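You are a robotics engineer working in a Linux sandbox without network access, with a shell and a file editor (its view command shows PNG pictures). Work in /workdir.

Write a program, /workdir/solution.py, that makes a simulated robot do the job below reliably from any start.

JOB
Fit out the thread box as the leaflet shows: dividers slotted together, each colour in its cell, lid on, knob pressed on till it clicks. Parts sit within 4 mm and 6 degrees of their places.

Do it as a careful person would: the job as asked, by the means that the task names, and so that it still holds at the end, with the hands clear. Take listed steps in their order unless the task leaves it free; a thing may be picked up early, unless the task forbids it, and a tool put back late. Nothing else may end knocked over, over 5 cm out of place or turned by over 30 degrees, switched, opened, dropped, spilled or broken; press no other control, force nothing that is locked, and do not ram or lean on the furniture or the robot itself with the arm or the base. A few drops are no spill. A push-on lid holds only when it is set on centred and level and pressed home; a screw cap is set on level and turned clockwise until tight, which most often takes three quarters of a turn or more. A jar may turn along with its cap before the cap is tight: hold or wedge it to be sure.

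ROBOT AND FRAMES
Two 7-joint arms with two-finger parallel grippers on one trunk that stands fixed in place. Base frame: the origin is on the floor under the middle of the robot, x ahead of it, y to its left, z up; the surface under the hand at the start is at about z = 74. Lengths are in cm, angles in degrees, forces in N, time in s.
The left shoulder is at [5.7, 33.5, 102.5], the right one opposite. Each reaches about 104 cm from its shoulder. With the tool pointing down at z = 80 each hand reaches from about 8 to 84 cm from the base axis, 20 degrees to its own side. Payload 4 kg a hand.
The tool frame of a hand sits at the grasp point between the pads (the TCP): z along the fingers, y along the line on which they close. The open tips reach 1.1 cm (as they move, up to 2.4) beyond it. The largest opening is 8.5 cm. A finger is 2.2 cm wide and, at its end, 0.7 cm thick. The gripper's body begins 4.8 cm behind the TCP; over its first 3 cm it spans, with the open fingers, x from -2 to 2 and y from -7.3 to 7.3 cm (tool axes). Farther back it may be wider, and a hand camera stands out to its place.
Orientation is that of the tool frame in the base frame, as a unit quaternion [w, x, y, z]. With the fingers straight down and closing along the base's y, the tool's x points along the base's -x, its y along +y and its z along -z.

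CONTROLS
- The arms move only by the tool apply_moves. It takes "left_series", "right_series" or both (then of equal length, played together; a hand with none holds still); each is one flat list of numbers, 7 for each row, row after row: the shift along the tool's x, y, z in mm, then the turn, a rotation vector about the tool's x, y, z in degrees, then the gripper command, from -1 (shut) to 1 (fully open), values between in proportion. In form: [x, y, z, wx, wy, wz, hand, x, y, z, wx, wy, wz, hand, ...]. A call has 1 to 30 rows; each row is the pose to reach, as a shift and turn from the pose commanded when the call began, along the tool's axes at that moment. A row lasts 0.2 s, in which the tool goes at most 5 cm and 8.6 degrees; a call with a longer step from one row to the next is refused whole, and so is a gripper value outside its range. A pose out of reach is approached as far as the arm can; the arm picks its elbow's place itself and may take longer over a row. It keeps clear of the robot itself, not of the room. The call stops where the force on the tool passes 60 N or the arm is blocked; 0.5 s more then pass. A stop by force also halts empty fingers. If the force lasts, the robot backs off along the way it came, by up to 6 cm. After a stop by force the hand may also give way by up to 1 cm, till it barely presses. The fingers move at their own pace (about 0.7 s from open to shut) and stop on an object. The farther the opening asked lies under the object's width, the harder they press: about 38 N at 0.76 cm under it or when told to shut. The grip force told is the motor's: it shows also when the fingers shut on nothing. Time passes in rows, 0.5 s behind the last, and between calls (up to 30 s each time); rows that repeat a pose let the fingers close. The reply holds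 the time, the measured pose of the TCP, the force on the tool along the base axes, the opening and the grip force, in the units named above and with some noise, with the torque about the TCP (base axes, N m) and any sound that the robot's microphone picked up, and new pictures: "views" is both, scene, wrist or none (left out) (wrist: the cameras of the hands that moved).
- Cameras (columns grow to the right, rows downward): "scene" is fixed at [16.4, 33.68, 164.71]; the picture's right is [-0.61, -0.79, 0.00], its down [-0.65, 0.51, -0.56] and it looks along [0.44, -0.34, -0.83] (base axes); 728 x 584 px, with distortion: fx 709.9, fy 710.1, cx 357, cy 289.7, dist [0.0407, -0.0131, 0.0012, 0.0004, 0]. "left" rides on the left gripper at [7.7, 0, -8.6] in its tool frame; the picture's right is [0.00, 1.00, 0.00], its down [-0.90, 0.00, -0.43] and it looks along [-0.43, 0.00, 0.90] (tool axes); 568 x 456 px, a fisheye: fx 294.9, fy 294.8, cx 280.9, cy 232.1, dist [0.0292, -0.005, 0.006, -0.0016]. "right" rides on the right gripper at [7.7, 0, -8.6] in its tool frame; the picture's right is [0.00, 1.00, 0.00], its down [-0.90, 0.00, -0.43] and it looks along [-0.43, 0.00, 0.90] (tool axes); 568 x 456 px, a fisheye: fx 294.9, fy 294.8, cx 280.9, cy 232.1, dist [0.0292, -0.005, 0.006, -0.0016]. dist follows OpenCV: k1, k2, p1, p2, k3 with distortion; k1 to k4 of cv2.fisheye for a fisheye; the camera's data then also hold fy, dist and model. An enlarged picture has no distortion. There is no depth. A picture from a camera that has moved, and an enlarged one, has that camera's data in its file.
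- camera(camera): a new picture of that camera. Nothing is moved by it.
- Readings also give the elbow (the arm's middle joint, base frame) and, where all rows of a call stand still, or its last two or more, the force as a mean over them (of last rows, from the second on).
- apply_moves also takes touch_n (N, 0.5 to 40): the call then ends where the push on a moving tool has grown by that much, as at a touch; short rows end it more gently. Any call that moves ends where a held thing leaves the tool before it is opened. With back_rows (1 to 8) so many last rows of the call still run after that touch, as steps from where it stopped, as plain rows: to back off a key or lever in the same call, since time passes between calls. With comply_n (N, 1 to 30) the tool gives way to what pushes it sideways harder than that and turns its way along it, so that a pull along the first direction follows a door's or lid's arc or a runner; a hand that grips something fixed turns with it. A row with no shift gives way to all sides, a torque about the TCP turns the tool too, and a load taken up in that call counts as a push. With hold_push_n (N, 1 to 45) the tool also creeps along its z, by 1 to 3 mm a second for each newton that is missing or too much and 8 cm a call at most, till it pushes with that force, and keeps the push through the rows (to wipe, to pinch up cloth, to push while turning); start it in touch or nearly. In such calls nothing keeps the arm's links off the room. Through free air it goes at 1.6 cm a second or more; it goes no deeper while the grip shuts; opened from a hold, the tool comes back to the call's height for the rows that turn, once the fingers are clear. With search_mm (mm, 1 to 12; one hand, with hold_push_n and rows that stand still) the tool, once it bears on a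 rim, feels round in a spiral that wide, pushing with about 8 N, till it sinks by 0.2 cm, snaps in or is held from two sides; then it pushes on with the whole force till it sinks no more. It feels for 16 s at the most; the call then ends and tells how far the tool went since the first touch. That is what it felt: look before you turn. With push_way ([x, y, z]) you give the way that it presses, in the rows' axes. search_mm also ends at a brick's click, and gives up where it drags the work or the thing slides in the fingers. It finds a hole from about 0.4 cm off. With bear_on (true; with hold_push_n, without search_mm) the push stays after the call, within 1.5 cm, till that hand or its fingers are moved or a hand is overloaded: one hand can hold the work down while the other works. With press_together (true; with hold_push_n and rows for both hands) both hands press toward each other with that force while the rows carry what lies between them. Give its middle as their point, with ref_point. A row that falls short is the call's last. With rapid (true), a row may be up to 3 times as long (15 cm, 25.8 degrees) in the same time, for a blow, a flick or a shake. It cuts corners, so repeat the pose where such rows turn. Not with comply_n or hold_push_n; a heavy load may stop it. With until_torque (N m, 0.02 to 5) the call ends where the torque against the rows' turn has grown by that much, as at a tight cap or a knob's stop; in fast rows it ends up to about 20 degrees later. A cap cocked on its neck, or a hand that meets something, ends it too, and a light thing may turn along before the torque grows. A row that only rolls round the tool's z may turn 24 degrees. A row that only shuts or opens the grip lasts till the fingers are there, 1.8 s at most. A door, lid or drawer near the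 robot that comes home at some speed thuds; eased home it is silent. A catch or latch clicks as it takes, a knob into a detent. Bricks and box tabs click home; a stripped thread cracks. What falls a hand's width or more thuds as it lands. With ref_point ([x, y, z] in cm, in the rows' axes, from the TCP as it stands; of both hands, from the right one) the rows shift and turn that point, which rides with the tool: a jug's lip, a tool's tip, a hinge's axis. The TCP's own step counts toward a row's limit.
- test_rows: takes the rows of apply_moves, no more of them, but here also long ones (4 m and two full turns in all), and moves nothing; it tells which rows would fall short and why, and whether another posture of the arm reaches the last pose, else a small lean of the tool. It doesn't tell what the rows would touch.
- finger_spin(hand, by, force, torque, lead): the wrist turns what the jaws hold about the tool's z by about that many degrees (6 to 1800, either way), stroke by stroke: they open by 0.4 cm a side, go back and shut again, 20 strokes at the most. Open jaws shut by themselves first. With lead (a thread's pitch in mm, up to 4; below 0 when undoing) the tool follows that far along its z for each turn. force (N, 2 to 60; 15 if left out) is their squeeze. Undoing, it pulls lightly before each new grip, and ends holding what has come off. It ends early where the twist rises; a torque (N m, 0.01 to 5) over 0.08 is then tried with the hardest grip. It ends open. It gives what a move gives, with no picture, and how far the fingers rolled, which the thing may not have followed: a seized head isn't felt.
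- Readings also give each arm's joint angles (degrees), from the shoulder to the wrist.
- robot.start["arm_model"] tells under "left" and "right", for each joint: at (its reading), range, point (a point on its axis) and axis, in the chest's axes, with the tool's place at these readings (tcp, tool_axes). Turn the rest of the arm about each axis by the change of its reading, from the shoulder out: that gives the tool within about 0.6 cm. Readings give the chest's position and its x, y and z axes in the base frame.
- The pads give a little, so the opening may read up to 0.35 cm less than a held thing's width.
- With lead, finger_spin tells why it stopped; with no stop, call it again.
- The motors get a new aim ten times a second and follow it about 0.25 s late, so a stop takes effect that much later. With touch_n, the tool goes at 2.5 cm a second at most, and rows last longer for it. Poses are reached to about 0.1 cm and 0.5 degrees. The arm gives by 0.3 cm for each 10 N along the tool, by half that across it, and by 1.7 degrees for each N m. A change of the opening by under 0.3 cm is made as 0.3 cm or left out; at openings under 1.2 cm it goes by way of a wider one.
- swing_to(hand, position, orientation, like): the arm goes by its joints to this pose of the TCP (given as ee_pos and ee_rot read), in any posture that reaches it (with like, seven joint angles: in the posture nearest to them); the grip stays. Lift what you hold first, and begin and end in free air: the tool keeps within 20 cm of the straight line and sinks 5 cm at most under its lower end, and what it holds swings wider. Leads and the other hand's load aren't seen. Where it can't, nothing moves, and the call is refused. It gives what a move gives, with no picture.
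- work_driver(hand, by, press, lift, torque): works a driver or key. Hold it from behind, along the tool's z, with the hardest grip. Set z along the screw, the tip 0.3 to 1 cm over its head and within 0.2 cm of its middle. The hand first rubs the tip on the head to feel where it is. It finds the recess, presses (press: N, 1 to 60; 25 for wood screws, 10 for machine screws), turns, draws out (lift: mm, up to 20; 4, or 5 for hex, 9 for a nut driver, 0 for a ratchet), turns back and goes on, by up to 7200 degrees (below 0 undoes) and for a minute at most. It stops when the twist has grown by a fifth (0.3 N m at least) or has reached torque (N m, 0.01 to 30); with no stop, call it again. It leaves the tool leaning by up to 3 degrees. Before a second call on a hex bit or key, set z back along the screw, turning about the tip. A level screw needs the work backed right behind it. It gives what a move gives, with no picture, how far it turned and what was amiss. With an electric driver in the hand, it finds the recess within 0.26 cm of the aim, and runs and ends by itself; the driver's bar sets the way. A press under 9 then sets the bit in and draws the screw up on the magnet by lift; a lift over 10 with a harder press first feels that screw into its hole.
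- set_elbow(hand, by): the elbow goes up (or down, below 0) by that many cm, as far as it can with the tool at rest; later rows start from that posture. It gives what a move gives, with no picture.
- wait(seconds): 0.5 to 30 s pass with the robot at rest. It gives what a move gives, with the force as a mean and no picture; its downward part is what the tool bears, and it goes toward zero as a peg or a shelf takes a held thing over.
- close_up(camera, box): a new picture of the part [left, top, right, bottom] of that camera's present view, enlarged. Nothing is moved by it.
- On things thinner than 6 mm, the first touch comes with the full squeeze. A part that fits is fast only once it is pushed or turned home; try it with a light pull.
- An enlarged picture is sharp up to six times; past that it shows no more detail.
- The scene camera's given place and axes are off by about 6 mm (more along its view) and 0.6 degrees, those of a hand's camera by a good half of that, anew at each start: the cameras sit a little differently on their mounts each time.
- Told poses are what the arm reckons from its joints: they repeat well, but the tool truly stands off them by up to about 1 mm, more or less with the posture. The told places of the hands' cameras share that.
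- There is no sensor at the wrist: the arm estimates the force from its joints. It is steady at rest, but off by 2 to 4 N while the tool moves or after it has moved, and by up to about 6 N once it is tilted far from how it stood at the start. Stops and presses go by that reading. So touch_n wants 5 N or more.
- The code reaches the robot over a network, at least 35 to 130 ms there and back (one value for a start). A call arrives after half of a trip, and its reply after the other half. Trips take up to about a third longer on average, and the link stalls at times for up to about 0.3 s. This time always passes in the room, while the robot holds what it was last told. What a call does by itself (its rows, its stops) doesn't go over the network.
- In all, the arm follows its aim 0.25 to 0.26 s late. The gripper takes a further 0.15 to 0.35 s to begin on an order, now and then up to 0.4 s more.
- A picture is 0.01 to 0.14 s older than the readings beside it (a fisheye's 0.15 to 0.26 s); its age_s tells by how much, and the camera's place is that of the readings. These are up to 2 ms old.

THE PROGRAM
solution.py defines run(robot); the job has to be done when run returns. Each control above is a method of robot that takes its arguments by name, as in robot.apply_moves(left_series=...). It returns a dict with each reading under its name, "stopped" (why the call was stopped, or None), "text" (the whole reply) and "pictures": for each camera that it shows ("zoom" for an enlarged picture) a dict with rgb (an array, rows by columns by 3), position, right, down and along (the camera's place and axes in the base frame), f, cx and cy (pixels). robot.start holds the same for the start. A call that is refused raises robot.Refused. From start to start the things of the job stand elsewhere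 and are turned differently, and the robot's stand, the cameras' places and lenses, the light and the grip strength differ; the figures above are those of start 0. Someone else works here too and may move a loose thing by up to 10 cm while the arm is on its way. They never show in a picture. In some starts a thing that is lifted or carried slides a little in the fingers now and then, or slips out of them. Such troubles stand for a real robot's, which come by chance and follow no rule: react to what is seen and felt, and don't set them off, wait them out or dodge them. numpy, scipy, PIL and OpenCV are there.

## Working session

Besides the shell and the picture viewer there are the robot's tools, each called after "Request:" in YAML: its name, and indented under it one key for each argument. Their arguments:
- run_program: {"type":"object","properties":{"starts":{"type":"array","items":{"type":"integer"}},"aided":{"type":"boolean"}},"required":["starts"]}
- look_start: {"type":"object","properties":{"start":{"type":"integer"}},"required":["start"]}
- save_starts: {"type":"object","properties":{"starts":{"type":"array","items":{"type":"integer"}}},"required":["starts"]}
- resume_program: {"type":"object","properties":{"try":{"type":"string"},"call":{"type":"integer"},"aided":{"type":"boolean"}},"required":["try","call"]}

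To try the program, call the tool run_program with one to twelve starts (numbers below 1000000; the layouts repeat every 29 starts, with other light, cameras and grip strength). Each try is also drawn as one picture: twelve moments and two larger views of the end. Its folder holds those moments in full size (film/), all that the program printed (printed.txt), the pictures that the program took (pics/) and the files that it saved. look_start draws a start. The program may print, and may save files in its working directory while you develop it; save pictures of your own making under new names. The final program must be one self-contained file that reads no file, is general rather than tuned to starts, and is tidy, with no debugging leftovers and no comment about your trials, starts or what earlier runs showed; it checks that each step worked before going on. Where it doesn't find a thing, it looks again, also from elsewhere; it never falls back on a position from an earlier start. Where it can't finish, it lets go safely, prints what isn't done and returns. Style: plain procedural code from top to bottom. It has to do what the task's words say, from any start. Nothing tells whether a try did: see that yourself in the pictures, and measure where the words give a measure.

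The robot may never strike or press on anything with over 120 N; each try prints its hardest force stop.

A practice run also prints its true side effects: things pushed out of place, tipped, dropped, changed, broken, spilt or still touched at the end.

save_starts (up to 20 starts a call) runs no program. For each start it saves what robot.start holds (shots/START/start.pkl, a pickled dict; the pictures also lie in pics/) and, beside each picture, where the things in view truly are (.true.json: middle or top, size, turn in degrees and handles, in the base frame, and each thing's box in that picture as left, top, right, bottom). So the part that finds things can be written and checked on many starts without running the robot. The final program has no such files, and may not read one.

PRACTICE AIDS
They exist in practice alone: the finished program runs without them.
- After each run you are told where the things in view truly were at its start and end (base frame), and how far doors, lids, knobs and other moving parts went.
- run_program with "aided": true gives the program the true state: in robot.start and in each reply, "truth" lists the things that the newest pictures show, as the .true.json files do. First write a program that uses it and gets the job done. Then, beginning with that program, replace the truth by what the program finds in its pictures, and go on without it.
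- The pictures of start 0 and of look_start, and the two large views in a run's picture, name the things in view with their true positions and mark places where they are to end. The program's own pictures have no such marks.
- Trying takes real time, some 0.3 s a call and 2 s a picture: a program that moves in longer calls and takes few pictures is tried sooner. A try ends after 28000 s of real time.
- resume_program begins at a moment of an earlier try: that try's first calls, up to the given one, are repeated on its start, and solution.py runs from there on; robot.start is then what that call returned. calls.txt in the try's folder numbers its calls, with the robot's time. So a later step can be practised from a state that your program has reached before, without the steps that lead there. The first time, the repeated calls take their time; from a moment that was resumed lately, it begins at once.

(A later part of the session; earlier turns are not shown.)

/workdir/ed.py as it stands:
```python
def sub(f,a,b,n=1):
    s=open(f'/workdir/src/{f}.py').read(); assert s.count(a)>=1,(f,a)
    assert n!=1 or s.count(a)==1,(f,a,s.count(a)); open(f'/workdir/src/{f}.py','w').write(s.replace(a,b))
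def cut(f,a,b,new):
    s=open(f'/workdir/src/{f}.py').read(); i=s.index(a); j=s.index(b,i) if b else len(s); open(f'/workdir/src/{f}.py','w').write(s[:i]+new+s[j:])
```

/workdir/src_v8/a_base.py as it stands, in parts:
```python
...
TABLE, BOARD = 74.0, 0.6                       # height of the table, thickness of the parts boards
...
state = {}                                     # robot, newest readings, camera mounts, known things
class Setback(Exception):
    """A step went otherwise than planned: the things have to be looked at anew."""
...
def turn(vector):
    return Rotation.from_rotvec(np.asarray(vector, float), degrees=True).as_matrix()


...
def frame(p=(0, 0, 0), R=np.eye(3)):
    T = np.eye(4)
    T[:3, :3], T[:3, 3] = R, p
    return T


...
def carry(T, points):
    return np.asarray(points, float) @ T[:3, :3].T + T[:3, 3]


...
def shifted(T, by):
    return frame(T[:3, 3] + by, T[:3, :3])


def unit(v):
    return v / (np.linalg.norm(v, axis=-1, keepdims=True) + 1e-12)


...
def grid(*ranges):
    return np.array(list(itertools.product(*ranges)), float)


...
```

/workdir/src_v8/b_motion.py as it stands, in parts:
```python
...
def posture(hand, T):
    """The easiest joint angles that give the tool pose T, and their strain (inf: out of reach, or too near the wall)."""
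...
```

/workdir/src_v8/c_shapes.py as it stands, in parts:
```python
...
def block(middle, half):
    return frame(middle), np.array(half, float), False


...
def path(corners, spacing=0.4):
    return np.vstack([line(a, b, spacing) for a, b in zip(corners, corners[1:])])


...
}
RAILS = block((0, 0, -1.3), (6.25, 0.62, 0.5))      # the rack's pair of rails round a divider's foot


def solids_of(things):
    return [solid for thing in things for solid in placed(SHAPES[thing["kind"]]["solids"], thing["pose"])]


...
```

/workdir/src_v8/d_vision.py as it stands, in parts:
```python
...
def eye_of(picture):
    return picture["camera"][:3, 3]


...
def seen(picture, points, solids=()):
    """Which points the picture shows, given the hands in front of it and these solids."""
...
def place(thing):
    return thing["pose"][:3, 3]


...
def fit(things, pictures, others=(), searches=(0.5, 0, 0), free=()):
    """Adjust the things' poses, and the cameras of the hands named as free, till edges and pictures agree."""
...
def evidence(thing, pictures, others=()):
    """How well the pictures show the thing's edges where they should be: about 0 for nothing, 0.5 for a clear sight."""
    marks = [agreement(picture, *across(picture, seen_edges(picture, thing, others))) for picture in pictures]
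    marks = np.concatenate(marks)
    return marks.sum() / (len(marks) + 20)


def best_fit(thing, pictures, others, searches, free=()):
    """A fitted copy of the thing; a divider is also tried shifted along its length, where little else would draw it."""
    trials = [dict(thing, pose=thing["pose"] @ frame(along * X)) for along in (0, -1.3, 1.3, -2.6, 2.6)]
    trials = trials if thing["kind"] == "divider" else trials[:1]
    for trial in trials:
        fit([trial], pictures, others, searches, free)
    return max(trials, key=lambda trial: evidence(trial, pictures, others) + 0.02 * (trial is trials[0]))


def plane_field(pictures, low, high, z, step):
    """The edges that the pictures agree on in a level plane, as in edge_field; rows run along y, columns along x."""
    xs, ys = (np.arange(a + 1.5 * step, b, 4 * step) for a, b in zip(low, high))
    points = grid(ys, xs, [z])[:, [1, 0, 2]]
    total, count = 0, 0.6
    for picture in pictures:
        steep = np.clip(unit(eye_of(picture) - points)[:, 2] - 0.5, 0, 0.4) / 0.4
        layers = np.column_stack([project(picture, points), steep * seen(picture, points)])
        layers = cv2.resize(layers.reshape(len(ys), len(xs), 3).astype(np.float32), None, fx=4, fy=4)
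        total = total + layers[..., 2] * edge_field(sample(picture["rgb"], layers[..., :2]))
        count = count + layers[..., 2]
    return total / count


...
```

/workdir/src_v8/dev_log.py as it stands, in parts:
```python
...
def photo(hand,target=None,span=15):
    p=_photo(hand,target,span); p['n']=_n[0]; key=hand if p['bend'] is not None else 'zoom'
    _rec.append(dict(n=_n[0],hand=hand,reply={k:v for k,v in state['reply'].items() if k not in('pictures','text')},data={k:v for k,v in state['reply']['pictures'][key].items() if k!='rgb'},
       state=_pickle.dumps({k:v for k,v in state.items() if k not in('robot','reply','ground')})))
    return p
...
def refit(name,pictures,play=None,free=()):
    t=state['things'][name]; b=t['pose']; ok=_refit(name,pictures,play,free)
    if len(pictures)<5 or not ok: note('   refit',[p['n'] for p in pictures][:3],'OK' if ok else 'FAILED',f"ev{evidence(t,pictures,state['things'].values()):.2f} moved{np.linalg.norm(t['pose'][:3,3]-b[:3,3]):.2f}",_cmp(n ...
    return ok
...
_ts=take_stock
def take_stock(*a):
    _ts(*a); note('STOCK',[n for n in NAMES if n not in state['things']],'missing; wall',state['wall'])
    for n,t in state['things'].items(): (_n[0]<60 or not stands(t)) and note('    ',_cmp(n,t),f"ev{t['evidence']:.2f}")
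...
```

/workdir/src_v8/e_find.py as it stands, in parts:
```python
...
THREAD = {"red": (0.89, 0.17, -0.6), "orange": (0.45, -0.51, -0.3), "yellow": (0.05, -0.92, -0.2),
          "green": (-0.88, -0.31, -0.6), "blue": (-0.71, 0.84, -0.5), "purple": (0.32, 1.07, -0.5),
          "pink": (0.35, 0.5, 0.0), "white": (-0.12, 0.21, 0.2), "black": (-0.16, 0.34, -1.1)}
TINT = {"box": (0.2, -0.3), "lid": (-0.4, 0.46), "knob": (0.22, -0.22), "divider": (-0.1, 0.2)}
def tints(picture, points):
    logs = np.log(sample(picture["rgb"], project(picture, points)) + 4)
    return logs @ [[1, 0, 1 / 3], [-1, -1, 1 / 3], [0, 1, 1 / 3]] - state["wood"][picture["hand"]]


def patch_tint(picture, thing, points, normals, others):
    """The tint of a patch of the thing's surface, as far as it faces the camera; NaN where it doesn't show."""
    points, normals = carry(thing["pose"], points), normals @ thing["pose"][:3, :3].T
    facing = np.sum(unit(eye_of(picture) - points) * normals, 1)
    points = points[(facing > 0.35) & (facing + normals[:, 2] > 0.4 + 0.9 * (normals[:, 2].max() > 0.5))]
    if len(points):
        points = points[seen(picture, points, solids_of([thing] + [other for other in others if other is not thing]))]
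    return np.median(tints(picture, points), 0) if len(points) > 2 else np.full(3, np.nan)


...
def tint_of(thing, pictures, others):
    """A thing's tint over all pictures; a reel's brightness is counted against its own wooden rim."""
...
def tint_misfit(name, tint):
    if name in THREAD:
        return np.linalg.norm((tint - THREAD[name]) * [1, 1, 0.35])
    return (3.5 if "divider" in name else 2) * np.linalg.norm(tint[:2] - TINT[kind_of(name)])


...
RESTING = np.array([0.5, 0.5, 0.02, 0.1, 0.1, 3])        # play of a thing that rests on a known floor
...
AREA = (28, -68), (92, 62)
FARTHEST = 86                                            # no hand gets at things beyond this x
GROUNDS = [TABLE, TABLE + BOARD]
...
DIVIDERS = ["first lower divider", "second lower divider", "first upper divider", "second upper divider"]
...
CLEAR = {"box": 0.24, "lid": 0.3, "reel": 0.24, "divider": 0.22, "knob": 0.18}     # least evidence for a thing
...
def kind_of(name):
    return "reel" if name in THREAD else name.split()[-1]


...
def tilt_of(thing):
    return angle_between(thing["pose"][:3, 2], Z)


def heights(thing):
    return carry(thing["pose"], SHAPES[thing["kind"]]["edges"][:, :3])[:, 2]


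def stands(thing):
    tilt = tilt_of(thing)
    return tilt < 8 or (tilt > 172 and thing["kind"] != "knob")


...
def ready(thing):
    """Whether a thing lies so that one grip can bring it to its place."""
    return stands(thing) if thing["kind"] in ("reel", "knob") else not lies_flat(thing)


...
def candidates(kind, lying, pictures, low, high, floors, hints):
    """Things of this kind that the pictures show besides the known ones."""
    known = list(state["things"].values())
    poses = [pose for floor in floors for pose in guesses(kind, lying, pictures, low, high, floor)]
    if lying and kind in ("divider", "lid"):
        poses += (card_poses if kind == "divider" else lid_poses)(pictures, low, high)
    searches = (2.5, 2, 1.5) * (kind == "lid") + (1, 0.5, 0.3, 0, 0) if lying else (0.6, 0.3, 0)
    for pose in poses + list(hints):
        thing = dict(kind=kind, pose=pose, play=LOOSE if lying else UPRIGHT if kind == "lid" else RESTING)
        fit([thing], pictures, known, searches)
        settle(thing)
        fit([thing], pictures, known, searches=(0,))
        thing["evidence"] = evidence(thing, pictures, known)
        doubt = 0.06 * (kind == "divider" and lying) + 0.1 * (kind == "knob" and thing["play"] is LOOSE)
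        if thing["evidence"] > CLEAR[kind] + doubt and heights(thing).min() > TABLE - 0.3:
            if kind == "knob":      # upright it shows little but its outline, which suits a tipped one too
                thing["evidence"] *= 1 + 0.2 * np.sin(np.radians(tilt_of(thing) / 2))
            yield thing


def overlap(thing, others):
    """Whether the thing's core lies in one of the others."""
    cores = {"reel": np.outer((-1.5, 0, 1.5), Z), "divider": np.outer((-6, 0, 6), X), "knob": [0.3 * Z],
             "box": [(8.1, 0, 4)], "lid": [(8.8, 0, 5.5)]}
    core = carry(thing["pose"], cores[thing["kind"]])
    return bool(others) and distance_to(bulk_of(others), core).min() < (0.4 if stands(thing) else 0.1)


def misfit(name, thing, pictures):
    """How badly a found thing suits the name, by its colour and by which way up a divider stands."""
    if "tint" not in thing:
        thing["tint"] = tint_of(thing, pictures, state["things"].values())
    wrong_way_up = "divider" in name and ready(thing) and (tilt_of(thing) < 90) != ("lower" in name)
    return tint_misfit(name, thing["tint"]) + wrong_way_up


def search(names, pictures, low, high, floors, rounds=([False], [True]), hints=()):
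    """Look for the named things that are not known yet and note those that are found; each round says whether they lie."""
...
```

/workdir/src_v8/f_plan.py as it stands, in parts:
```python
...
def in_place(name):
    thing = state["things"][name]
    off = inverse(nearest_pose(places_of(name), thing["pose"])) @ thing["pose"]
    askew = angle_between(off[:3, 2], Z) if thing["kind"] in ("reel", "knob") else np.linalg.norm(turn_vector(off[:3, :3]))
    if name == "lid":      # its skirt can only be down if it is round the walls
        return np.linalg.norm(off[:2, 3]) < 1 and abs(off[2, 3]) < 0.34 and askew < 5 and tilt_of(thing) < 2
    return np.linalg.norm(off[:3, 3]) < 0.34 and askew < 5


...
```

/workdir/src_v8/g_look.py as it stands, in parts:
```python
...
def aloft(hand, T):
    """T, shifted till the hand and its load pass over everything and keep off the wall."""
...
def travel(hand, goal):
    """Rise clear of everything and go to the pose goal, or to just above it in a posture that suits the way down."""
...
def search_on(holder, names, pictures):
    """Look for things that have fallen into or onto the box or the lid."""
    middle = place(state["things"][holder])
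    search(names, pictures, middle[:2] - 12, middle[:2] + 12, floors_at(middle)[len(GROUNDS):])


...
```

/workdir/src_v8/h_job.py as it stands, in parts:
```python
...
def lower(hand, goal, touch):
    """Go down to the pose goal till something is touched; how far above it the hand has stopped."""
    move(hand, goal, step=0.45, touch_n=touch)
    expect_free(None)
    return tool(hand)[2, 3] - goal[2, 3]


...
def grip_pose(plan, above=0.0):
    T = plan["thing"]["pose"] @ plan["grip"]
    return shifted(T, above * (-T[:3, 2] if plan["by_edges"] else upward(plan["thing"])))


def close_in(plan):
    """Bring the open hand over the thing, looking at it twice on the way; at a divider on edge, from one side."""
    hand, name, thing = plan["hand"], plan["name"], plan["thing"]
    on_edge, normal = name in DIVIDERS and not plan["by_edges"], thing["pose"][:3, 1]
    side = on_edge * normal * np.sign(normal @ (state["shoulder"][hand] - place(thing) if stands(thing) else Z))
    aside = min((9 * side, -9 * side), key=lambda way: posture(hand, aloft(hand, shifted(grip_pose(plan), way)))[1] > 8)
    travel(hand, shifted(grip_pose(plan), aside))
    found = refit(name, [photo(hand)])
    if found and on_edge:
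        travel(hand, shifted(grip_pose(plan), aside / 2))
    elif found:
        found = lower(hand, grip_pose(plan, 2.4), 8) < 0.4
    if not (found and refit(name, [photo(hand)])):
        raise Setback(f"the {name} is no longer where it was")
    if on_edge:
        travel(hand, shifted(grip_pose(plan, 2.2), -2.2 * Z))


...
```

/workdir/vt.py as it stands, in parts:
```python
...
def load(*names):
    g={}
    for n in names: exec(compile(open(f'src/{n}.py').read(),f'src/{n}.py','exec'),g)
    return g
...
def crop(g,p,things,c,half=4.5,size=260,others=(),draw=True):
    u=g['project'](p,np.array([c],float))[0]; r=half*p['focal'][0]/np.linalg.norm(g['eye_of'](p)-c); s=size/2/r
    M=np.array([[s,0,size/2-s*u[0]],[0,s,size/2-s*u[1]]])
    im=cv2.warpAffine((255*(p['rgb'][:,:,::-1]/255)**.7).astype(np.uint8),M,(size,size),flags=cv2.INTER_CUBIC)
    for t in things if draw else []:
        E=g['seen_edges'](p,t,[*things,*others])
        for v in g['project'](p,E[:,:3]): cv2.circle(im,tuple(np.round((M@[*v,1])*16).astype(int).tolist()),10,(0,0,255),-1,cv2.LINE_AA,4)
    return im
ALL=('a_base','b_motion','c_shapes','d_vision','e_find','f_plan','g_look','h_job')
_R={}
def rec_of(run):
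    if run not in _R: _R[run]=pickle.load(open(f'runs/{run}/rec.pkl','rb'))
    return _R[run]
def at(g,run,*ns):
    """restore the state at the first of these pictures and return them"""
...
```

```bash
cd /workdir && cat > w22.py <<'E'
from w14 import *
import sys
def ns(run,a,b): return [r['n'] for r in rec_of(run)['rec'] if a<=r['n']<=b]
ims=[]
for run,a,b,name,c,yaw in [('038_start311',158,194,'first upper divider',(81.25,23.3,76.4),-89),('038_start306',195,240,'first upper divider',(72.2,33,76.4),-90)]:
    N=ns(run,a,b); P=at(g,run,*N); state['things'].pop(name,None); known=list(state['things'].values())
    T=[]
    for lean in (-13,13):
        t=dict(kind='divider',pose=frame(c,turn(Z*yaw)@turn(Y*180)@turn(X*lean)),play=RESTING); fit([t],P,known,(0.3,0,0)); T.append((evidence(t,P,known),t))
    e,t=max(T,key=lambda x:x[0]); print(run,e,t['pose'][:3,2],misfit(name,t,P))
    faces = grid([-7, -6, -5, -4, -1, 0, 1, 4, 5, 6, 7], [0.2, -0.2], [-0.3, 0.3]); pts=carry(t['pose'],faces); nr=np.sign(faces*Y)@t['pose'][:3,:3].T
    for p in P:
        f=np.sum(unit(eye_of(p)-pts)*nr,1); s=(f>0.1)&seen(p,pts,solids_of([t]+known))
        if s.sum()>2:
            ti=np.median(tints(p,pts[s]),0); print('  ',p['n'],p['hand'],s.sum(),f[s].mean().round(2),nr[s][:,2].mean().round(2),ti,round(tint_misfit(name,ti),2))
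            if len(ims)<(4 if '311' in run else 8): ims.append(crop(g,p,[t],np.array(c),10,300,known,False))
cv2.imwrite('view/a.png',np.vstack([np.hstack(ims[:4]),np.hstack(ims[4:8])]))
E
export OMP_NUM_THREADS=1; python3 w22.py
```

```text
038_start311 0.3287757183738679 [ 0.22  0.   -0.97] 44.30646115410257
   158 left 22 0.3 -0.22 [-0.02  0.09 -0.78] 0.48
   162 left 22 0.2 -0.22 [-0.01  0.1  -0.65] 0.47
   168 left 22 0.36 -0.22 [-0.02  0.1  -0.65] 0.46
   175 right 22 0.18 -0.22 [ 0.02  0.02 -0.81] 0.77
   185 left 22 0.35 -0.22 [-0.02  0.09 -1.33] 0.47
   187 left 22 0.14 0.22 [ 0.    0.06 -1.18] 0.61
   189 left 22 0.16 0.22 [-0.01  0.04 -1.33] 0.65
   192 left 22 0.12 0.22 [-0.    0.05 -1.07] 0.64
   194 left 8 0.11 0.22 [-0.02  0.07 -0.95] 0.54
038_start306 0.3224224116606282 [ 0.22  0.   -0.97] 0.5786944557895637
   196 left 14 0.5 0.22 [ 0.01  0.06 -1.32] 0.63
   198 left 14 0.11 0.22 [-0.01  0.09 -1.12] 0.49
   202 left 14 0.12 -0.22 [ 0.01  0.07 -0.75] 0.61
   204 left 21 0.47 -0.22 [ 0.    0.08 -0.66] 0.56
   208 left 22 0.15 0.22 [-0.04  0.1  -1.54] 0.41
   210 left 22 0.43 -0.22 [-0.01  0.09 -0.64] 0.51
   212 left 22 0.19 -0.22 [-0.02  0.11 -0.83] 0.4
   217 right 5 0.4 -0.22 [ 0.03  0.05 -0.65] 0.69
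   230 left 22 0.4 -0.22 [-0.02  0.09 -1.36] 0.49
   235 left 22 0.46 0.22 [-0.02  0.09 -1.29] 0.48
   237 left 22 0.47 0.22 [-0.    0.07 -1.31] 0.58
```

View /workdir/view/a.png

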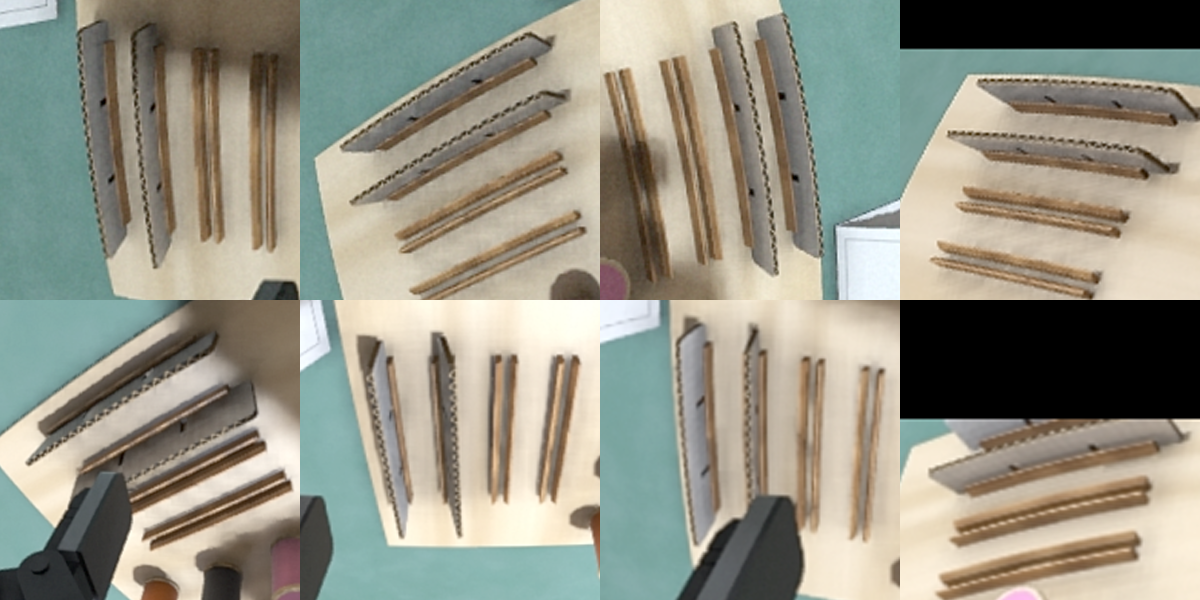

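```bash
cd /workdir && cat > w23.py <<'E'
from w14 import *
import os
seen_={}
for d in sorted(glob.glob('runs/0[23][0-9]_start*')):
    run=d.split('/')[1]
    if not os.path.exists(d+'/rec.pkl') or run<'026': continue
    try: R=pickle.load(open(d+'/rec.pkl','rb'))
    except Exception: continue
    for k,s in R.get('steps',{}).items():
        s=pickle.loads(s)
        for n,t in s['things'].items():
            if 'divider' in n and 'tint' in t:
                key=tuple(np.round(t['tint'],4))
                if key not in seen_: seen_[key]=(run,k,n,round(tilt_of(t)),t['evidence'])
A=np.array(list(seen_)); V=list(seen_.values())
up=np.array([v[3] in(0,180) for v in V])
print(up.sum(),np.percentile(A[up],[0,5,50,95,100],axis=0))
print((~up).sum(),np.percentile(A[~up],[0,5,50,95,100],axis=0))
m=3.5*np.linalg.norm(A[:,:2]-(-.1,.2),axis=1); print(np.percentile(m[up],[50,90,99,100]),np.percentile(m[~up],[50,90,100]))
m=3.5*np.linalg.norm(A[:,:2]-(-.07,.15),axis=1); print(np.percentile(m[up],[50,90,99,100]),np.percentile(m[~up],[50,90,100]))
print(np.percentile([v[4] for v,u in zip(V,up) if u],[0,5,50,95]),np.percentile([v[4] for v,u in zip(V,up) if not u],[0,5,50,95]))
E
export OMP_NUM_THREADS=1; python3 w23.py
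```

```text
127 [[-0.12  0.1   0.  ]
 [-0.12  0.16  0.  ]
 [-0.1   0.2   0.  ]
 [-0.06  0.23  0.  ]
 [-0.01  0.25  0.  ]]
68 [[-0.14  0.08  0.  ]
 [-0.14  0.11  0.  ]
 [-0.1   0.21  0.  ]
 [-0.05  0.26  0.  ]
 [-0.03  0.27  0.  ]]
[0.07 0.15 0.45 0.46] [0.22 0.31 0.48]
[0.22 0.29 0.35 0.37] [0.28 0.44 0.49]
[0.24 0.31 0.36 0.4 ] [0.31 0.35 0.45 0.57]
```

```bash
cd /workdir && cat >> w23.py <<'E'
m=3.5*np.linalg.norm(A[:,:2]-(-.1,.2),axis=1)
for a,v,x in zip(A,V,m):
    if x>.3 or v[0] in('038_start311','038_start306'): print(v[:4],round(v[4],2),a[:2],round(x,2))
E
export OMP_NUM_THREADS=1; python3 w23.py | tail -n +15
```

```text
('031_start182', 213, 'first upper divider', 166) 0.35 [-0.05  0.12] 0.33
('031_start182', 282, 'second upper divider', 174) 0.32 [-0.04  0.11] 0.39
('031_start186', 88, 'first lower divider', 20) 0.47 [-0.08  0.11] 0.31
('034_start178', 369, 'second upper divider', 159) 0.4 [-0.08  0.11] 0.31
('034_start243', 131, 'second lower divider', 23) 0.41 [-0.06  0.11] 0.32
('036_start292', 167, 'second upper divider', 180) 0.29 [-0.02  0.13] 0.37
('038_start306', 28, 'first lower divider', 0) 0.35 [-0.07  0.17] 0.14
('038_start306', 28, 'second lower divider', 0) 0.33 [-0.1  0.2] 0.01
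('038_start306', 28, 'first upper divider', 180) 0.34 [-0.1   0.21] 0.02
('038_start306', 28, 'second upper divider', 180) 0.33 [-0.11  0.22] 0.09
('038_start306', 86, 'first lower divider', 24) 0.4 [-0.1   0.19] 0.03
('038_start306', 107, 'first lower divider', 26) 0.45 [-0.06  0.1 ] 0.38
('038_start306', 280, 'first upper divider', 169) 0.35 [-0.03  0.08] 0.48
('038_start306', 332, 'first upper divider', 180) 0.24 [-0.02  0.1 ] 0.46
('038_start306', 385, 'first upper divider', 180) 0.36 [-0.02  0.11] 0.41
('038_start306', 464, 'second upper divider', 180) 0.38 [-0.09  0.21] 0.03
('038_start311', 28, 'first lower divider', 0) 0.39 [-0.06  0.15] 0.23
('038_start311', 28, 'second lower divider', 0) 0.41 [-0.1  0.2] 0.01
('038_start311', 28, 'first upper divider', 180) 0.38 [-0.1  0.2] 0.02
('038_start311', 28, 'second upper divider', 180) 0.37 [-0.11  0.21] 0.04
('038_start311', 88, 'first lower divider', 9) 0.42 [-0.09  0.18] 0.09
('038_start311', 110, 'first lower divider', 2) 0.37 [-0.04  0.17] 0.23
('038_start311', 276, 'first upper divider', 180) 0.28 [-0.01  0.1 ] 0.46
('038_start311', 353, 'second upper divider', 86) 0.57 [-0.14  0.25] 0.23
('038_start311', 373, 'second upper divider', 87) 0.58 [-0.14  0.25] 0.22
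```

```bash
cd /workdir && cat > w24.py <<'E'
from w14 import *
import sys,re
def surveys(run):
    R=rec_of(run)['rec']; out=[]; cur=[]
    for r in R:
        if cur and r['n']-cur[-1]>4: 
            if len(cur)>=12: out.append(cur[:12])
            cur=[]
        cur.append(r['n'])
    return out
def ns(run,a,b): return [r['n'] for r in rec_of(run)['rec'] if a<=r['n']<=b]
def relaxed(t,P,known):
    faces = grid([-7, -6, -5, -4, -1, 0, 1, 4, 5, 6, 7], [0.2, -0.2], [-0.3, 0.3]); pts=carry(t['pose'],faces); nr=np.sign(faces*Y)@t['pose'][:3,:3].T; L=[]
    for p in P:
        f=np.sum(unit(eye_of(p)-pts)*nr,1); s=(f>0.25)&seen(p,pts,solids_of([t]+known))
        if s.sum()>2: L.append(np.median(tints(p,pts[s]),0))
    return np.median(L,0) if L else np.full(3,9.)
for run in sys.argv[1:]:
    R=rec_of(run)['rec']
    # surveys: 6 left + 6 right in a row
    hands=''.join(r['hand'][0] if r['data'].get('dist') is not None else 'z' for r in R)
    S=[m.end()-12 for m in re.finditer('l{6}r{6}',hands)]
    for i in S[1::2][:3]:
        N=[r['n'] for r in R[i:i+12]]; P=at(g,run,*N)
        if N[-1]-N[0]>40: continue
        known=list(state['things'].values()); TR=[v for p in P for v in p['truth'] or [] if 'divider' in v['name']]
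        lo,hi=np.array((28,state['wall']+1)),np.array((86,62))
        out=[]
        for lying in (False,True):
            for t in candidates('divider',lying,P,lo,hi,GROUNDS,()):
                if overlap(t,known): continue
                d=min(np.linalg.norm(place(t)-v['centre']) for v in TR) if TR else 99
                if d>2.5: out.append((t['evidence'],lying,place(t),round(tilt_of(t)),tint_of(t,P,known),relaxed(t,P,known)))
        print(run,N[0],len(out))
        shown=[]
        for o in sorted(out,key=lambda o:-o[0]):
            if all(np.linalg.norm(o[2]-s)>1.5 for s in shown) and len(shown)<4: shown.append(o[2]); print('   ',round(o[0],2),*o[1:],round(3.5*np.linalg.norm(o[5][:2]-(-.1,.2)),2))
E
export OMP_NUM_THREADS=1; (python3 w24.py 038_start311 038_start308 038_start310 > s1.txt 2>&1 & python3 w24.py 038_start306 038_start305 038_start309 > s2.txt 2>&1; wait); cat s1.txt s2.txt
```

```text
038_start311 51 1
    0.22 False [ 67.12 -17.62  76.4 ] 180 [ 0.04 -0.12  0.  ] [ 0.04 -0.12 -1.17] 1.22
038_start311 198 8
    0.33 True [68.42 53.4  77.07] 28 [9. 9. 9.] [ 0.05 -0.08 -0.16] 1.12
    0.3 True [ 75.4  -54.48  75.81] 153 [9. 9. 9.] [9. 9. 9.] 44.31
    0.29 True [56.35 53.78 76.87] 22 [9. 9. 9.] [ 0.05 -0.09 -0.18] 1.14
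    0.29 True [76.68 22.04 76.52] 17 [9. 9. 9.] [ 0.22 -0.26 -0.76] 1.97
038_start311 319 6
    0.32 True [80.43 21.99 75.61] 19 [9. 9. 9.] [9. 9. 9.] 44.31
    0.29 True [76.99 21.89 76.57] 22 [9. 9. 9.] [ 0.14 -0.16 -0.32] 1.52
038_start308 150 23
    0.52 True [ 79.26 -27.98  75.86] 27 [9. 9. 9.] [9. 9. 9.] 44.31
    0.35 False [ 71.01 -38.02  76.4 ] 180 [9. 9. 9.] [9. 9. 9.] 44.31
    0.35 True [ 80.62 -28.99  75.89] 160 [9. 9. 9.] [9. 9. 9.] 44.31
    0.33 True [86.58 16.16 75.88] 50 [-0.14  0.23  0.  ] [-0.14  0.23  0.26] 0.19
038_start308 329 8
    0.5 True [ 79.09 -28.69  76.06] 22 [9. 9. 9.] [9. 9. 9.] 44.31
    0.28 True [76.77 31.7  76.11] 17 [9. 9. 9.] [ 0.05 -0.04 -0.32] 1.0
    0.25 False [73.31 31.79 76.4 ] 0 [ 0.17 -0.16  0.  ] [ 0.15 -0.13 -0.57] 1.45
    0.23 False [77.07 34.72 76.4 ] 0 [ 0.12 -0.09  0.  ] [ 0.12 -0.1  -0.5 ] 1.29
038_start308 579 15
    0.41 True [ 79.32 -28.25  76.33] 141 [9. 9. 9.] [9. 9. 9.] 44.31
    0.37 True [ 80.06 -27.82  78.35] 160 [9. 9. 9.] [9. 9. 9.] 44.31
    0.31 True [80.47 34.6  76.43] 17 [9. 9. 9.] [ 0.14 -0.09 -0.64] 1.32
    0.29 True [ 47.   -53.11  76.12] 31 [9. 9. 9.] [9. 9. 9.] 44.31
038_start310 51 6
    0.48 True [ 71.51 -30.23  76.41] 166 [9. 9. 9.] [9. 9. 9.] 44.31
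    0.3 True [ 70.11 -32.03  76.13] 148 [9. 9. 9.] [ 0.07 -0.1  -1.73] 1.19
038_start310 368 13
    0.45 False [ 71.54 -32.23  76.4 ] 180 [9. 9. 9.] [9. 9. 9.] 44.31
    0.31 True [86.33 18.7  75.27] 61 [-0.15  0.24  0.  ] [-0.15  0.24  0.33] 0.22
    0.29 True [ 72.33 -33.78  75.96] 33 [9. 9. 9.] [ 0.    0.01 -0.21] 0.75
    0.28 False [ 70.72 -30.8   75.8 ] 180 [9. 9. 9.] [9. 9. 9.] 44.31
038_start306 49 10
    0.47 True [ 74.46 -29.65  76.53] 17 [9. 9. 9.] [9. 9. 9.] 44.31
    0.34 False [55.44  5.57 76.4 ] 180 [9. 9. 9.] [ 0.04 -0.04 -1.2 ] 0.99
038_start306 202 2
    0.29 True [ 74.08 -26.59  76.53] 15 [9. 9. 9.] [9. 9. 9.] 44.31
    0.22 False [68.11 31.68 76.41] 0 [ 0.21 -0.22  0.  ] [ 0.2  -0.21 -0.84] 1.78
038_start306 295 12
    0.48 False [ 66.06 -39.53  76.4 ] 180 [9. 9. 9.] [9. 9. 9.] 44.31
    0.46 False [ 67.69 -39.33  76.4 ] 180 [9. 9. 9.] [9. 9. 9.] 44.31
    0.24 False [ 74.85 -26.91  76.4 ] 180 [-0.06  0.11  0.  ] [-0.01  0.03 -0.77] 0.67
038_start305 161 15
    0.44 True [ 83.11 -28.25  76.12] 134 [-0.47  0.12  0.  ] [-0.47  0.12 -0.72] 1.33
    0.32 True [74.96 26.93 76.8 ] 161 [9. 9. 9.] [ 0.17 -0.13 -0.47] 1.5
    0.31 True [ 77.49 -43.58  76.49] 165 [9. 9. 9.] [9. 9. 9.] 44.31
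    0.29 True [56.47  0.68 77.5 ] 162 [ 0.21 -0.24  0.  ] [ 0.25 -0.18 -2.33] 1.8
038_start305 310 19
    0.5 False [ 76.8 -43.1  76.4] 180 [9. 9. 9.] [9. 9. 9.] 44.31
    0.48 True [ 83.18 -31.44  77.05] 170 [9. 9. 9.] [9. 9. 9.] 44.31
    0.42 True [ 84.31 -31.42  75.9 ] 165 [9. 9. 9.] [9. 9. 9.] 44.31
    0.22 False [75.76 26.79 76.4 ] 0 [ 0.12 -0.12  0.  ] [ 0.13 -0.11 -0.55] 1.34
038_start305 540 15
    0.48 True [ 78.76 -43.99  75.81] 161 [9. 9. 9.] [9. 9. 9.] 44.31
    0.46 False [ 83.63 -31.73  75.8 ] 180 [9. 9. 9.] [9. 9. 9.] 44.31
    0.4 True [ 79.33 -42.54  75.81] 152 [9. 9. 9.] [9. 9. 9.] 44.31
038_start309 78 7
    0.32 True [77.76 22.19 76.41] 160 [9. 9. 9.] [ 0.2  -0.21 -0.83] 1.77
    0.31 True [55.26 53.99 76.89] 21 [9. 9. 9.] [ 0.05 -0.07 -0.14] 1.08
    0.31 True [77.82 24.55 76.29] 161 [9. 9. 9.] [ 0.21 -0.21 -0.81] 1.8
038_start309 197 5
    0.29 True [56.16 54.11 76.67] 25 [9. 9. 9.] [ 0.05 -0.08 -0.04] 1.11
    0.28 True [77.86 22.   76.33] 18 [9. 9. 9.] [ 0.1  -0.08 -0.32] 1.22
    0.23 False [74.5  22.04 76.4 ] 180 [ 0.17 -0.14  0.  ] [ 0.13 -0.1  -0.56] 1.3
038_start309 510 7
    0.29 True [81.19 23.61 76.72] 161 [9. 9. 9.] [ 0.17 -0.15 -0.72] 1.55
    0.28 True [85.58 21.88 75.83] 160 [9. 9. 9.] [ 0.22 -0.22 -0.85] 1.86
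    0.28 True [81.93 21.88 75.73] 15 [9. 9. 9.] [ 0.18 -0.18 -0.83] 1.67
    0.25 False [74.42 21.91 76.4 ] 0 [ 0.17 -0.17  0.  ] [ 0.13 -0.14 -0.53] 1.46
```

```bash
cd /workdir && cat > e36.py <<'E'
from ed import *
sub('e_find','''    points = points[(facing > 0.35) & (facing + normals[:, 2] > 0.4 + 0.9 * (normals[:, 2].max() > 0.5))]
''','''    well_lit = facing + normals[:, 2] > 0.4 + 0.9 * (normals[:, 2].max() > 0.5)
    points = points[facing > 0.25 if thing["kind"] == "divider" else (facing > 0.35) & well_lit]
''')
sub('e_find','''    return (3.5 if "divider" in name else 2) * np.linalg.norm(tint[:2] - TINT[kind_of(name)])
''','''    if "divider" in name:      # card looks bluer face up, and warmer where it faces wood
        return 5 * np.linalg.norm(tint[:2] - np.outer((0.6, 1, 1.3), TINT["divider"]), axis=1).min()
    return 2 * np.linalg.norm(tint[:2] - TINT[name])
''')
sub('e_find','''        if thing["evidence"] > CLEAR[kind] + doubt and heights(thing).min() > TABLE - 0.3:''',
'''        if thing["evidence"] > CLEAR[kind] + doubt and heights(thing).min() > TABLE - 0.3 and place(thing)[0] < FARTHEST:''')
cut('d_vision','def best_fit','def plane_field','''def best_fit(thing, pictures, others, searches, free=()):
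    """A fitted copy of the thing; a divider is also tried shifted along its length and leaning, where little else would draw it."""
    leans = (0, -RACK_PLAY, RACK_PLAY) if thing["play"] is RESTING else (0,)
    changes = grid((0, -1.3, 1.3, -2.6, 2.6), leans) if thing["kind"] == "divider" else np.zeros((1, 2))
    trials = [dict(thing, pose=thing["pose"] @ frame(along * X, turn(X * lean))) for along, lean in changes]
    for trial in trials:
        fit([trial], pictures, others, searches, free)
    merits = [evidence(trial, pictures, others) for trial in trials] - (changes != 0) @ (0.02, 0.03)
    return trials[merits.argmax()]


''')
sub('c_shapes','''RAILS = block((0, 0, -1.3), (6.25, 0.62, 0.5))      # the rack's pair of rails round a divider's foot
''','''RAILS = block((0, 0, -1.3), (6.25, 0.62, 0.5))      # the rack's pair of rails round a divider's foot
RACK_PLAY = 13                                      # how far a divider can lean between them
''')
sub('f_plan','''    return np.linalg.norm(off[:3, 3]) < 0.34 and askew < 5''','''    return np.linalg.norm(off[:3, 3]) < (0.28 if name in THREAD else 0.34) and askew < 5''')
E
python3 e36.py; grep -n "TINT\[" src/*.py; cat > w25.py <<'E'
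from w14 import *
import sys,re
# replay single-picture refits of dividers in the rack
def lean(t): return np.degrees(np.arcsin(t['pose'][2,1]))
for run in sys.argv[1:]:
    L=open(f'runs/{run}/trace.txt').read().split('\n'); prev=None
    for l in L:
        m=re.match(r'   refit \[(\d+)\] \w+ ev\S+ moved\S+ (\w+ \w+ divider)',l)
        if not m: continue
        n,name=int(m[1]),m[2]; P=at(g,run,n)
        if name not in state['things']: continue
        if prev and prev[0]==name and n-prev[1]<4: state['things'][name]=prev[2]
        t=state['things'][name]
        if not ready(t): continue
        t['play']=RESTING if np.allclose(t['play'],RESTING) else t['play']
        ok=refit(name,P); prev=(name,n,t)
        C=[v for v in P[0]['truth'] or [] if 'divider' in v['name']]
        v=min(C,key=lambda v:np.linalg.norm(place(t)-v['centre'])) if C else None
        if v is None or not ok or abs(tilt_of(t)-v['tilt'])>3 or v['tilt']%180 or np.linalg.norm(place(t)-v['centre'])>.3: print(run,n,name,ok,f"ev{evidence(t,P,state['things'].values()):.2f} t{tilt_of(t):.0f}",*([place(t)-v['centre'],v['tilt']] if v else []))
        else: print('.',end='')
print()
E
export OMP_NUM_THREADS=1; (python3 w25.py 038_start311 038_start306 038_start305 038_start308 038_start309 038_start310 > s1.txt 2>&1 & python3 w25.py $(ls runs | grep -E '^03[12]_') > s2.txt 2>&1; wait); cat s1.txt s2.txt
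```

```text
src/e_find.py:58:        return 5 * np.linalg.norm(tint[:2] - np.outer((0.6, 1, 1.3), TINT["divider"]), axis=1).min()
src/e_find.py:59:    return 2 * np.linalg.norm(tint[:2] - TINT[name])
src/e_find.py:173:        like = shown & (np.linalg.norm(tint[..., :2] - TINT[kind], axis=-1) < 0.15)
..038_start311 103 first lower divider True ev0.40 t9 [-0.17  0.   -0.21] 0
038_start311 105 first lower divider True ev0.28 t9 [-0.18  0.08 -0.01] 0
038_start311 128 second lower divider True ev0.34 t13 [-0.    0.03  0.  ] 13
038_start311 130 second lower divider True ev0.23 t26 [ 0.07 -0.3  -0.  ] 13
038_start311 153 first upper divider True ev0.24 t167 [ 1.7  -0.05  0.  ] 167
038_start311 280 first upper divider True ev0.30 t167 [-0.02  0.07 -0.01] 167
038_start311 282 first upper divider True ev0.34 t167 [ 0.04  0.07 -0.01] 167
038_start311 305 second upper divider True ev0.24 t180 [ 0.56 -0.13 -0.  ] 168
038_start311 307 second upper divider True ev0.32 t167 [ 0.1 -0.   0. ] 168
..038_start306 100 first lower divider True ev0.48 t26 [-0.07 -0.03 -0.05] 26
038_start306 102 first lower divider True ev0.40 t25 [-0.04 -0.05 -0.11] 26
....038_start306 335 first upper divider True ev0.33 t167 [-0.1  -0.44 -0.  ] 167
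038_start306 337 first upper divider True ev0.29 t154 [ 0.05 -0.35 -0.  ] 167
................................038_start310 91 first lower divider True ev0.38 t9 [-0.11  0.09 -0.09] 0
038_start310 93 first lower divider True ev0.32 t9 [-0.15  0.14 -0.2 ] 0
038_start310 117 second lower divider True ev0.39 t13 [0.1  0.01 0.  ] 10
038_start310 119 second lower divider True ev0.29 t0 [-0.17  0.02 -0.  ] 10
..038_start310 251 second upper divider True ev0.38 t167 [0.23 0.06 0.  ] 172
038_start310 253 second upper divider True ev0.24 t167 [0.11 0.1  0.  ] 172

..........031_start178 427 second upper divider True ev0.38 t174 [0.07 0.13 0.11] 174
031_start178 429 second upper divider True ev0.37 t174 [0.09 0.11 0.15] 174
..............031_start182 206 first upper divider True ev0.36 t166 [-0.1   0.09  0.14] 167
031_start182 208 first upper divider True ev0.45 t166 [-0.14  0.01  0.08] 167
..031_start182 285 second upper divider True ev0.41 t173 [-0.08  0.01 -0.13] 173
031_start182 287 second upper divider True ev0.25 t171 [ 0.1   0.04 -0.32] 173
..031_start186 101 first lower divider True ev0.48 t20 [ 0.02 -0.04  0.08] 20
031_start186 103 first lower divider True ev0.48 t20 [ 0.04 -0.11  0.11] 20
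..031_start186 190 second lower divider True ev0.40 t16 [-0.05 -0.04  0.1 ] 15
031_start186 192 second lower divider True ev0.42 t15 [0.03 0.01 0.15] 15
........031_start189 327 second upper divider True ev0.41 t167 [0.03 0.04 0.12] 167
031_start189 329 second upper divider True ev0.32 t167 [0.03 0.05 0.05] 167
........031_start201 108 second upper divider True ev0.36 t180
031_start201 110 second upper divider True ev0.35 t180
....................................................032_start231 95 first lower divider True ev0.42 t6 [-0.04 -0.04  0.03] 5
032_start231 97 first lower divider True ev0.34 t6 [0.   0.01 0.1 ] 5
...032_start231 147 first upper divider True ev0.26 t180 [-0.44  0.28 -0.  ] 180
..
```

```bash
cd /workdir && cat > e37.py <<'E'
from ed import *
cut('d_vision','def best_fit','def plane_field','''def best_fit(thing, pictures, others, searches, free=()):
    """A fitted copy of the thing; a divider is also tried shifted along its length and leaning, where little else would draw it."""
    lean = np.degrees(np.arcsin(thing["pose"][2, 1])) * np.sign(thing["pose"][2, 2])
    tips = np.array([0, -RACK_PLAY, RACK_PLAY]) - lean if thing["play"] is RESTING else [0]
    changes = grid((0, -1.3, 1.3, -2.6, 2.6), tips) if thing["kind"] == "divider" else np.zeros((1, 2))
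    trials = [dict(thing, pose=thing["pose"] @ frame(along * X, turn(X * tip))) for along, tip in changes]
    for trial in trials:
        fit([trial], pictures, others, searches, free)
    merits = [evidence(trial, pictures, others) for trial in trials] - (abs(changes) > 1) @ (0.02, 0.03)
    return trials[merits.argmax()]


''')
E
python3 e37.py; export OMP_NUM_THREADS=1; (python3 w25.py 038_start311 038_start306 038_start310 > s1.txt 2>&1 & python3 w25.py 032_start231 $(ls runs | grep -E '^03[467]_') > s2.txt 2>&1; wait); cat s1.txt s2.txt; grep -E 'refit \[14[5-9]\]' runs/032_start231/trace.txt | cut -c1-200
```

```text
..038_start311 103 first lower divider True ev0.40 t9 [-0.17  0.   -0.21] 0
038_start311 105 first lower divider True ev0.28 t9 [-0.18  0.08 -0.01] 0
038_start311 128 second lower divider True ev0.34 t13 [-0.    0.03  0.  ] 13
038_start311 130 second lower divider True ev0.22 t0 [-0.28  1.34 -0.  ] 13
038_start311 153 first upper divider True ev0.24 t167 [ 1.7  -0.05  0.  ] 167
038_start311 280 first upper divider True ev0.30 t167 [-0.02  0.07 -0.01] 167
038_start311 282 first upper divider True ev0.34 t167 [ 0.04  0.07 -0.01] 167
038_start311 305 second upper divider True ev0.24 t180 [ 0.56 -0.13 -0.  ] 168
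038_start311 307 second upper divider True ev0.32 t167 [ 0.1 -0.   0. ] 168
..038_start306 100 first lower divider True ev0.48 t26 [-0.07 -0.03 -0.05] 26
038_start306 102 first lower divider True ev0.40 t25 [-0.04 -0.05 -0.11] 26
....038_start306 335 first upper divider True ev0.33 t167 [-0.1  -0.44 -0.  ] 167
038_start306 337 first upper divider True ev0.22 t180 [ 0.19 -0.03 -0.  ] 167
........038_start310 91 first lower divider True ev0.38 t9 [-0.11  0.09 -0.09] 0
038_start310 93 first lower divider True ev0.32 t9 [-0.15  0.14 -0.2 ] 0
038_start310 117 second lower divider True ev0.39 t13 [0.1  0.01 0.  ] 10
038_start310 119 second lower divider True ev0.29 t0 [-0.17  0.02 -0.  ] 10
..038_start310 251 second upper divider True ev0.38 t167 [0.23 0.06 0.  ] 172
038_start310 253 second upper divider True ev0.24 t167 [0.11 0.1  0.  ] 172

..032_start231 95 first lower divider True ev0.42 t6 [-0.04 -0.04  0.03] 5
032_start231 97 first lower divider True ev0.34 t6 [0.   0.01 0.1 ] 5
...032_start231 147 first upper divider True ev0.26 t180 [-0.44  0.28 -0.  ] 180
........034_start178 269 first upper divider True ev0.35 t180
034_start178 271 first upper divider True ev0.32 t180
..034_start178 362 second upper divider True ev0.50 t160 [ 0.09  0.19 -0.16] 159
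034_start178 364 second upper divider True ev0.37 t159 [ 0.04  0.2  -0.08] 159
..............034_start186 204 second lower divider True ev0.42 t16 [-0.02  0.02  0.01] 15
034_start186 206 second lower divider True ev0.41 t15 [0.01 0.   0.12] 15
..................034_start240 143 first upper divider True ev0.32 t171 [ 0.04  0.03 -0.4 ] 180
034_start240 145 first upper divider True ev0.19 t171 [-0.02  0.01 -0.44] 180
........034_start243 124 second lower divider True ev0.40 t24 [-0.09  0.05 -0.03] 23
034_start243 126 second lower divider True ev0.39 t23 [ 0.01  0.07 -0.06] 23
....................036_start292 171 second upper divider True ev0.31 t167 [ 0.04  0.03 -0.02] 169
036_start292 173 second upper divider True ev0.32 t167 [ 0.05 -0.22 -0.02] 169
........Traceback (most recent call last):
  File "/workdir/w25.py", line 6, in <module>
    L=open(f'runs/{run}/trace.txt').read().split('\n'); prev=None
      ~~~~^^^^^^^^^^^^^^^^^^^^^^^^^
FileNotFoundError: [Errno 2] No such file or directory: 'runs/037_start293/trace.txt'
   refit [145] OK ev0.38 moved0.06 first upper divider [77.58 28.12 76.4 ] y-90.1 t180.0 | err[-0.02 -0.08 -0.  ] y-90.0 t180
   refit [147] OK ev0.26 moved0.56 first upper divider [77.16 28.48 76.4 ] y-90.4 t180.0 | err[-0.44  0.28 -0.  ] y-90.0 t180
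```

```bash
cd /workdir && cat > e38.py <<'E'
from ed import *
cut('h_job','def close_in','def take','''def face_view(plan, distance):
    """The grip's pose, shifted to where the camera sees a face of a divider on edge: the upper one, or the nearer."""
    hand, thing = plan["hand"], plan["thing"]
    normal = thing["pose"][:3, 1]
    way = distance * normal * np.sign(normal @ (state["shoulder"][hand] - place(thing) if stands(thing) else Z))
    return min((shifted(grip_pose(plan), side * way) for side in (1, -1)), key=lambda T: posture(hand, aloft(hand, T))[1] > 8)


def close_in(plan):
    """Bring the open hand over the thing, looking at it twice on the way."""
    hand, name = plan["hand"], plan["name"]
    on_edge = name in DIVIDERS and not plan["by_edges"]
    travel(hand, face_view(plan, 9) if on_edge else grip_pose(plan))
    found = refit(name, [photo(hand)])
    if found and on_edge:
        travel(hand, face_view(plan, 4.5))
    elif found:
        found = lower(hand, grip_pose(plan, 2.4), 8) < 0.4
    if not (found and refit(name, [photo(hand)])):
        raise Setback(f"the {name} is no longer where it was")
    if on_edge:
        travel(hand, shifted(grip_pose(plan, 2.2), -2.2 * Z))


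''')
E
python3 e38.py; cat > w26.py <<'E'
from w14 import *
import sys,re
# replay every survey with all loose dividers forgotten; compare with the truth
for run in sys.argv[1:]:
    R=rec_of(run)['rec']
    hands=''.join(r['hand'][0] if r['data'].get('dist') is not None else 'z' for r in R)
    S=[m.end()-12 for m in re.finditer('l{6}r{6}',hands)]
    for i in S[1:]:
        N=[r['n'] for r in R[i:i+12]]; P=at(g,run,*N)
        if N[-1]-N[0]>40 or 'box' not in state['things']: continue
        want=[n for n in DIVIDERS if n not in state['done']]
        if not want: continue
        for n in want: state['things'].pop(n,None)
        TR=[v for p in P for v in p['truth'] or [] if 'divider' in v['name']]
        t0=time.time(); search_on('box',want,P); search(want,P,*AREA,GROUNDS); s=''
        for n in want:
            t=state['things'].get(n)
            if not t: s+=' |MISSING'; continue
            v=min(TR,key=lambda v:np.linalg.norm(place(t)-v['centre'])); d=np.linalg.norm(place(t)-v['centre'])
            s+=f" |{d:.1f} t{tilt_of(t):.0f}/{v['tilt']} m{misfit(n,t,P):.2f}"+(f' BAD{place(t)-v["centre"]}' if d>.5 else '')
        print(run[4:],N[0],f'{time.time()-t0:.0f}s',s,flush=True)
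E
export OMP_NUM_THREADS=1; (python3 w26.py 038_start311 038_start308 038_start310 > s1.txt 2>&1 & python3 w26.py 038_start306 038_start305 038_start309 036_start292 > s2.txt 2>&1; wait); cat s1.txt s2.txt
```

```text
start311 51 60s  |0.2 t0/0 m0.09 |0.2 t0/0 m0.02 |0.2 t180/180 m0.05 |MISSING
start311 158 39s  |0.7 t180/170 m0.10 BAD[ 0.32  0.   -0.6 ] |0.6 t180/167 m0.46 BAD[ 0.11  0.03 -0.6 ]
start311 198 59s  |0.7 t180/170 m0.06 BAD[ 0.29 -0.04 -0.59] |0.1 t167/167 m0.26
start311 239 28s  |1.5 t178/0 m0.07 BAD[-0.94 -0.27  1.18] |0.1 t180/170 m0.07
start311 319 66s  |0.1 t88/86 m0.13
start310 51 36s  |0.1 t0/0 m0.11 |0.1 t0/0 m0.02 |0.1 t180/180 m0.14 |0.1 t180/180 m0.17
start310 131 70s  |0.1 t64/63 m0.06 |0.1 t180/180 m0.07 |0.1 t180/173 m0.22
start306 49 37s  |0.2 t24/26 m0.13 |0.1 t0/0 m0.14 |0.0 t180/180 m0.03 |0.1 t180/180 m0.08
start306 161 42s  |0.0 t180/180 m0.02 |0.3 t180/167 m0.44
start306 202 38s  |0.6 t180/180 m0.04 BAD[ 0.13  0.05 -0.59] |0.2 t180/167 m0.42
start306 243 27s  |0.2 t180/167 m0.26 |0.0 t180/180 m0.04
start306 295 39s  |0.0 t180/180 m0.08 |0.3 t180/167 m0.50
start306 348 40s  |0.1 t180/180 m0.13 |0.1 t180/180 m0.10
start306 426 33s  |0.1 t180/180 m0.16
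start309 78 59s  |5.3 t54/53 m0.07 BAD[ 0.13 -5.3   0.28] |0.1 t180/180 m0.09 |MISSING
start309 142 64s  |0.1 t49/48 m0.01 |0.2 t180/180 m0.09 |MISSING
start309 197 65s  |0.0 t91/90 m0.15 |0.1 t180/180 m0.08 |MISSING
start309 303 54s  |0.1 t87/87 m0.04 |MISSING
start292 125 30s  |0.3 t180/169 m0.29
```

```bash
cd /workdir && python3 - <<'E'
import json,glob
mx={}
for f in glob.glob('shots/*/*.true.json')+glob.glob('shots/*/pics/*.true.json'):
    s=int(f.split('/')[1]); d=json.load(open(f)); d=d if isinstance(d,list) else d.get('things',d)
    for v in d:
        if 'divider' in v['name']: mx[s%29]=max(mx.get(s%29,0),v['centre'][0])
print(sorted(mx.items()))
E
grep -h "second upper divider \[" runs/038_start309/trace.txt runs/038_start311/trace.txt | cut -c1-140 | awk 'NR<3||NR>8' | head -8; for r in runs/03[1-8]*/trace.txt; do grep -m1 -h "^     second upper" $r | awk '{print $4}' | tr -d '[' ; done | sort -n | tail -8 | tr '\n' ' '
```

```text
[(0, 81.3), (1, 81.3), (2, 86.3), (3, 86.3), (4, 76.3), (5, 76.3), (6, 76.3), (7, 81.3), (8, 81.3), (9, 76.3), (10, 76.3), (11, 81.3), (12, 81.3), (13, 76.3), (14, 81.3), (15, 76.3), (16, 76.3), (17, 85.3), (18, 81.3), (19, 86.3), (20, 81.3), (21, 86.3), (22, 81.3), (23, 76.3), (24, 76.3), (25, 76.3), (26, 76.3), (27, 76.3), (28, 81.3)]
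     second upper divider [86.37 23.24 76.42] y-90.1 t180.0 | err[0.07 0.04 0.02] y-90.0 t180 ev0.34
PLAN second upper divider left cost 6.2 final True from second upper divider [86.32 23.27 76.4 ] y-89.9 t180.0 | err[ 0.12  0.07 -0.  ] y-90
PLAN second upper divider left cost 6.9 final True from second upper divider [84.81 23.42 76.4 ] y-88.7 t180.0 | err[ 0.91  0.02 -0.  ] y-89
   refit [305] OK ev0.24 moved0.39 second upper divider [84.46 23.27 76.4 ] y-88.9 t180.0 | err[ 0.56 -0.13 -0.  ] y-89.0 t168
   refit [307] OK ev0.22 moved2.32 second upper divider [84.84 20.97 76.4 ] y-88.8 t180.0 | err[ 0.94 -2.43 -0.  ] y-89.0 t168
     second upper divider [77.16 12.28 75.27] y118.6 t86.3 | err[ 0.06 -0.02 -0.03] y-61.0 t86 ev0.57
INSPECT 353 second upper divider [77.17 12.27 75.26] y118.6 t86.9 | err[ 0.07 -0.03 -0.04] y-61.0 t86 ev0.58
PLAN second upper divider left cost 2.4 final False from second upper divider [77.17 12.27 75.26] y118.6 t86.9 | err[ 0.07 -0.03 -0.04] y-61
81.44 81.5 85.36 86.34 86.35 86.37 86.39 86.42 
```

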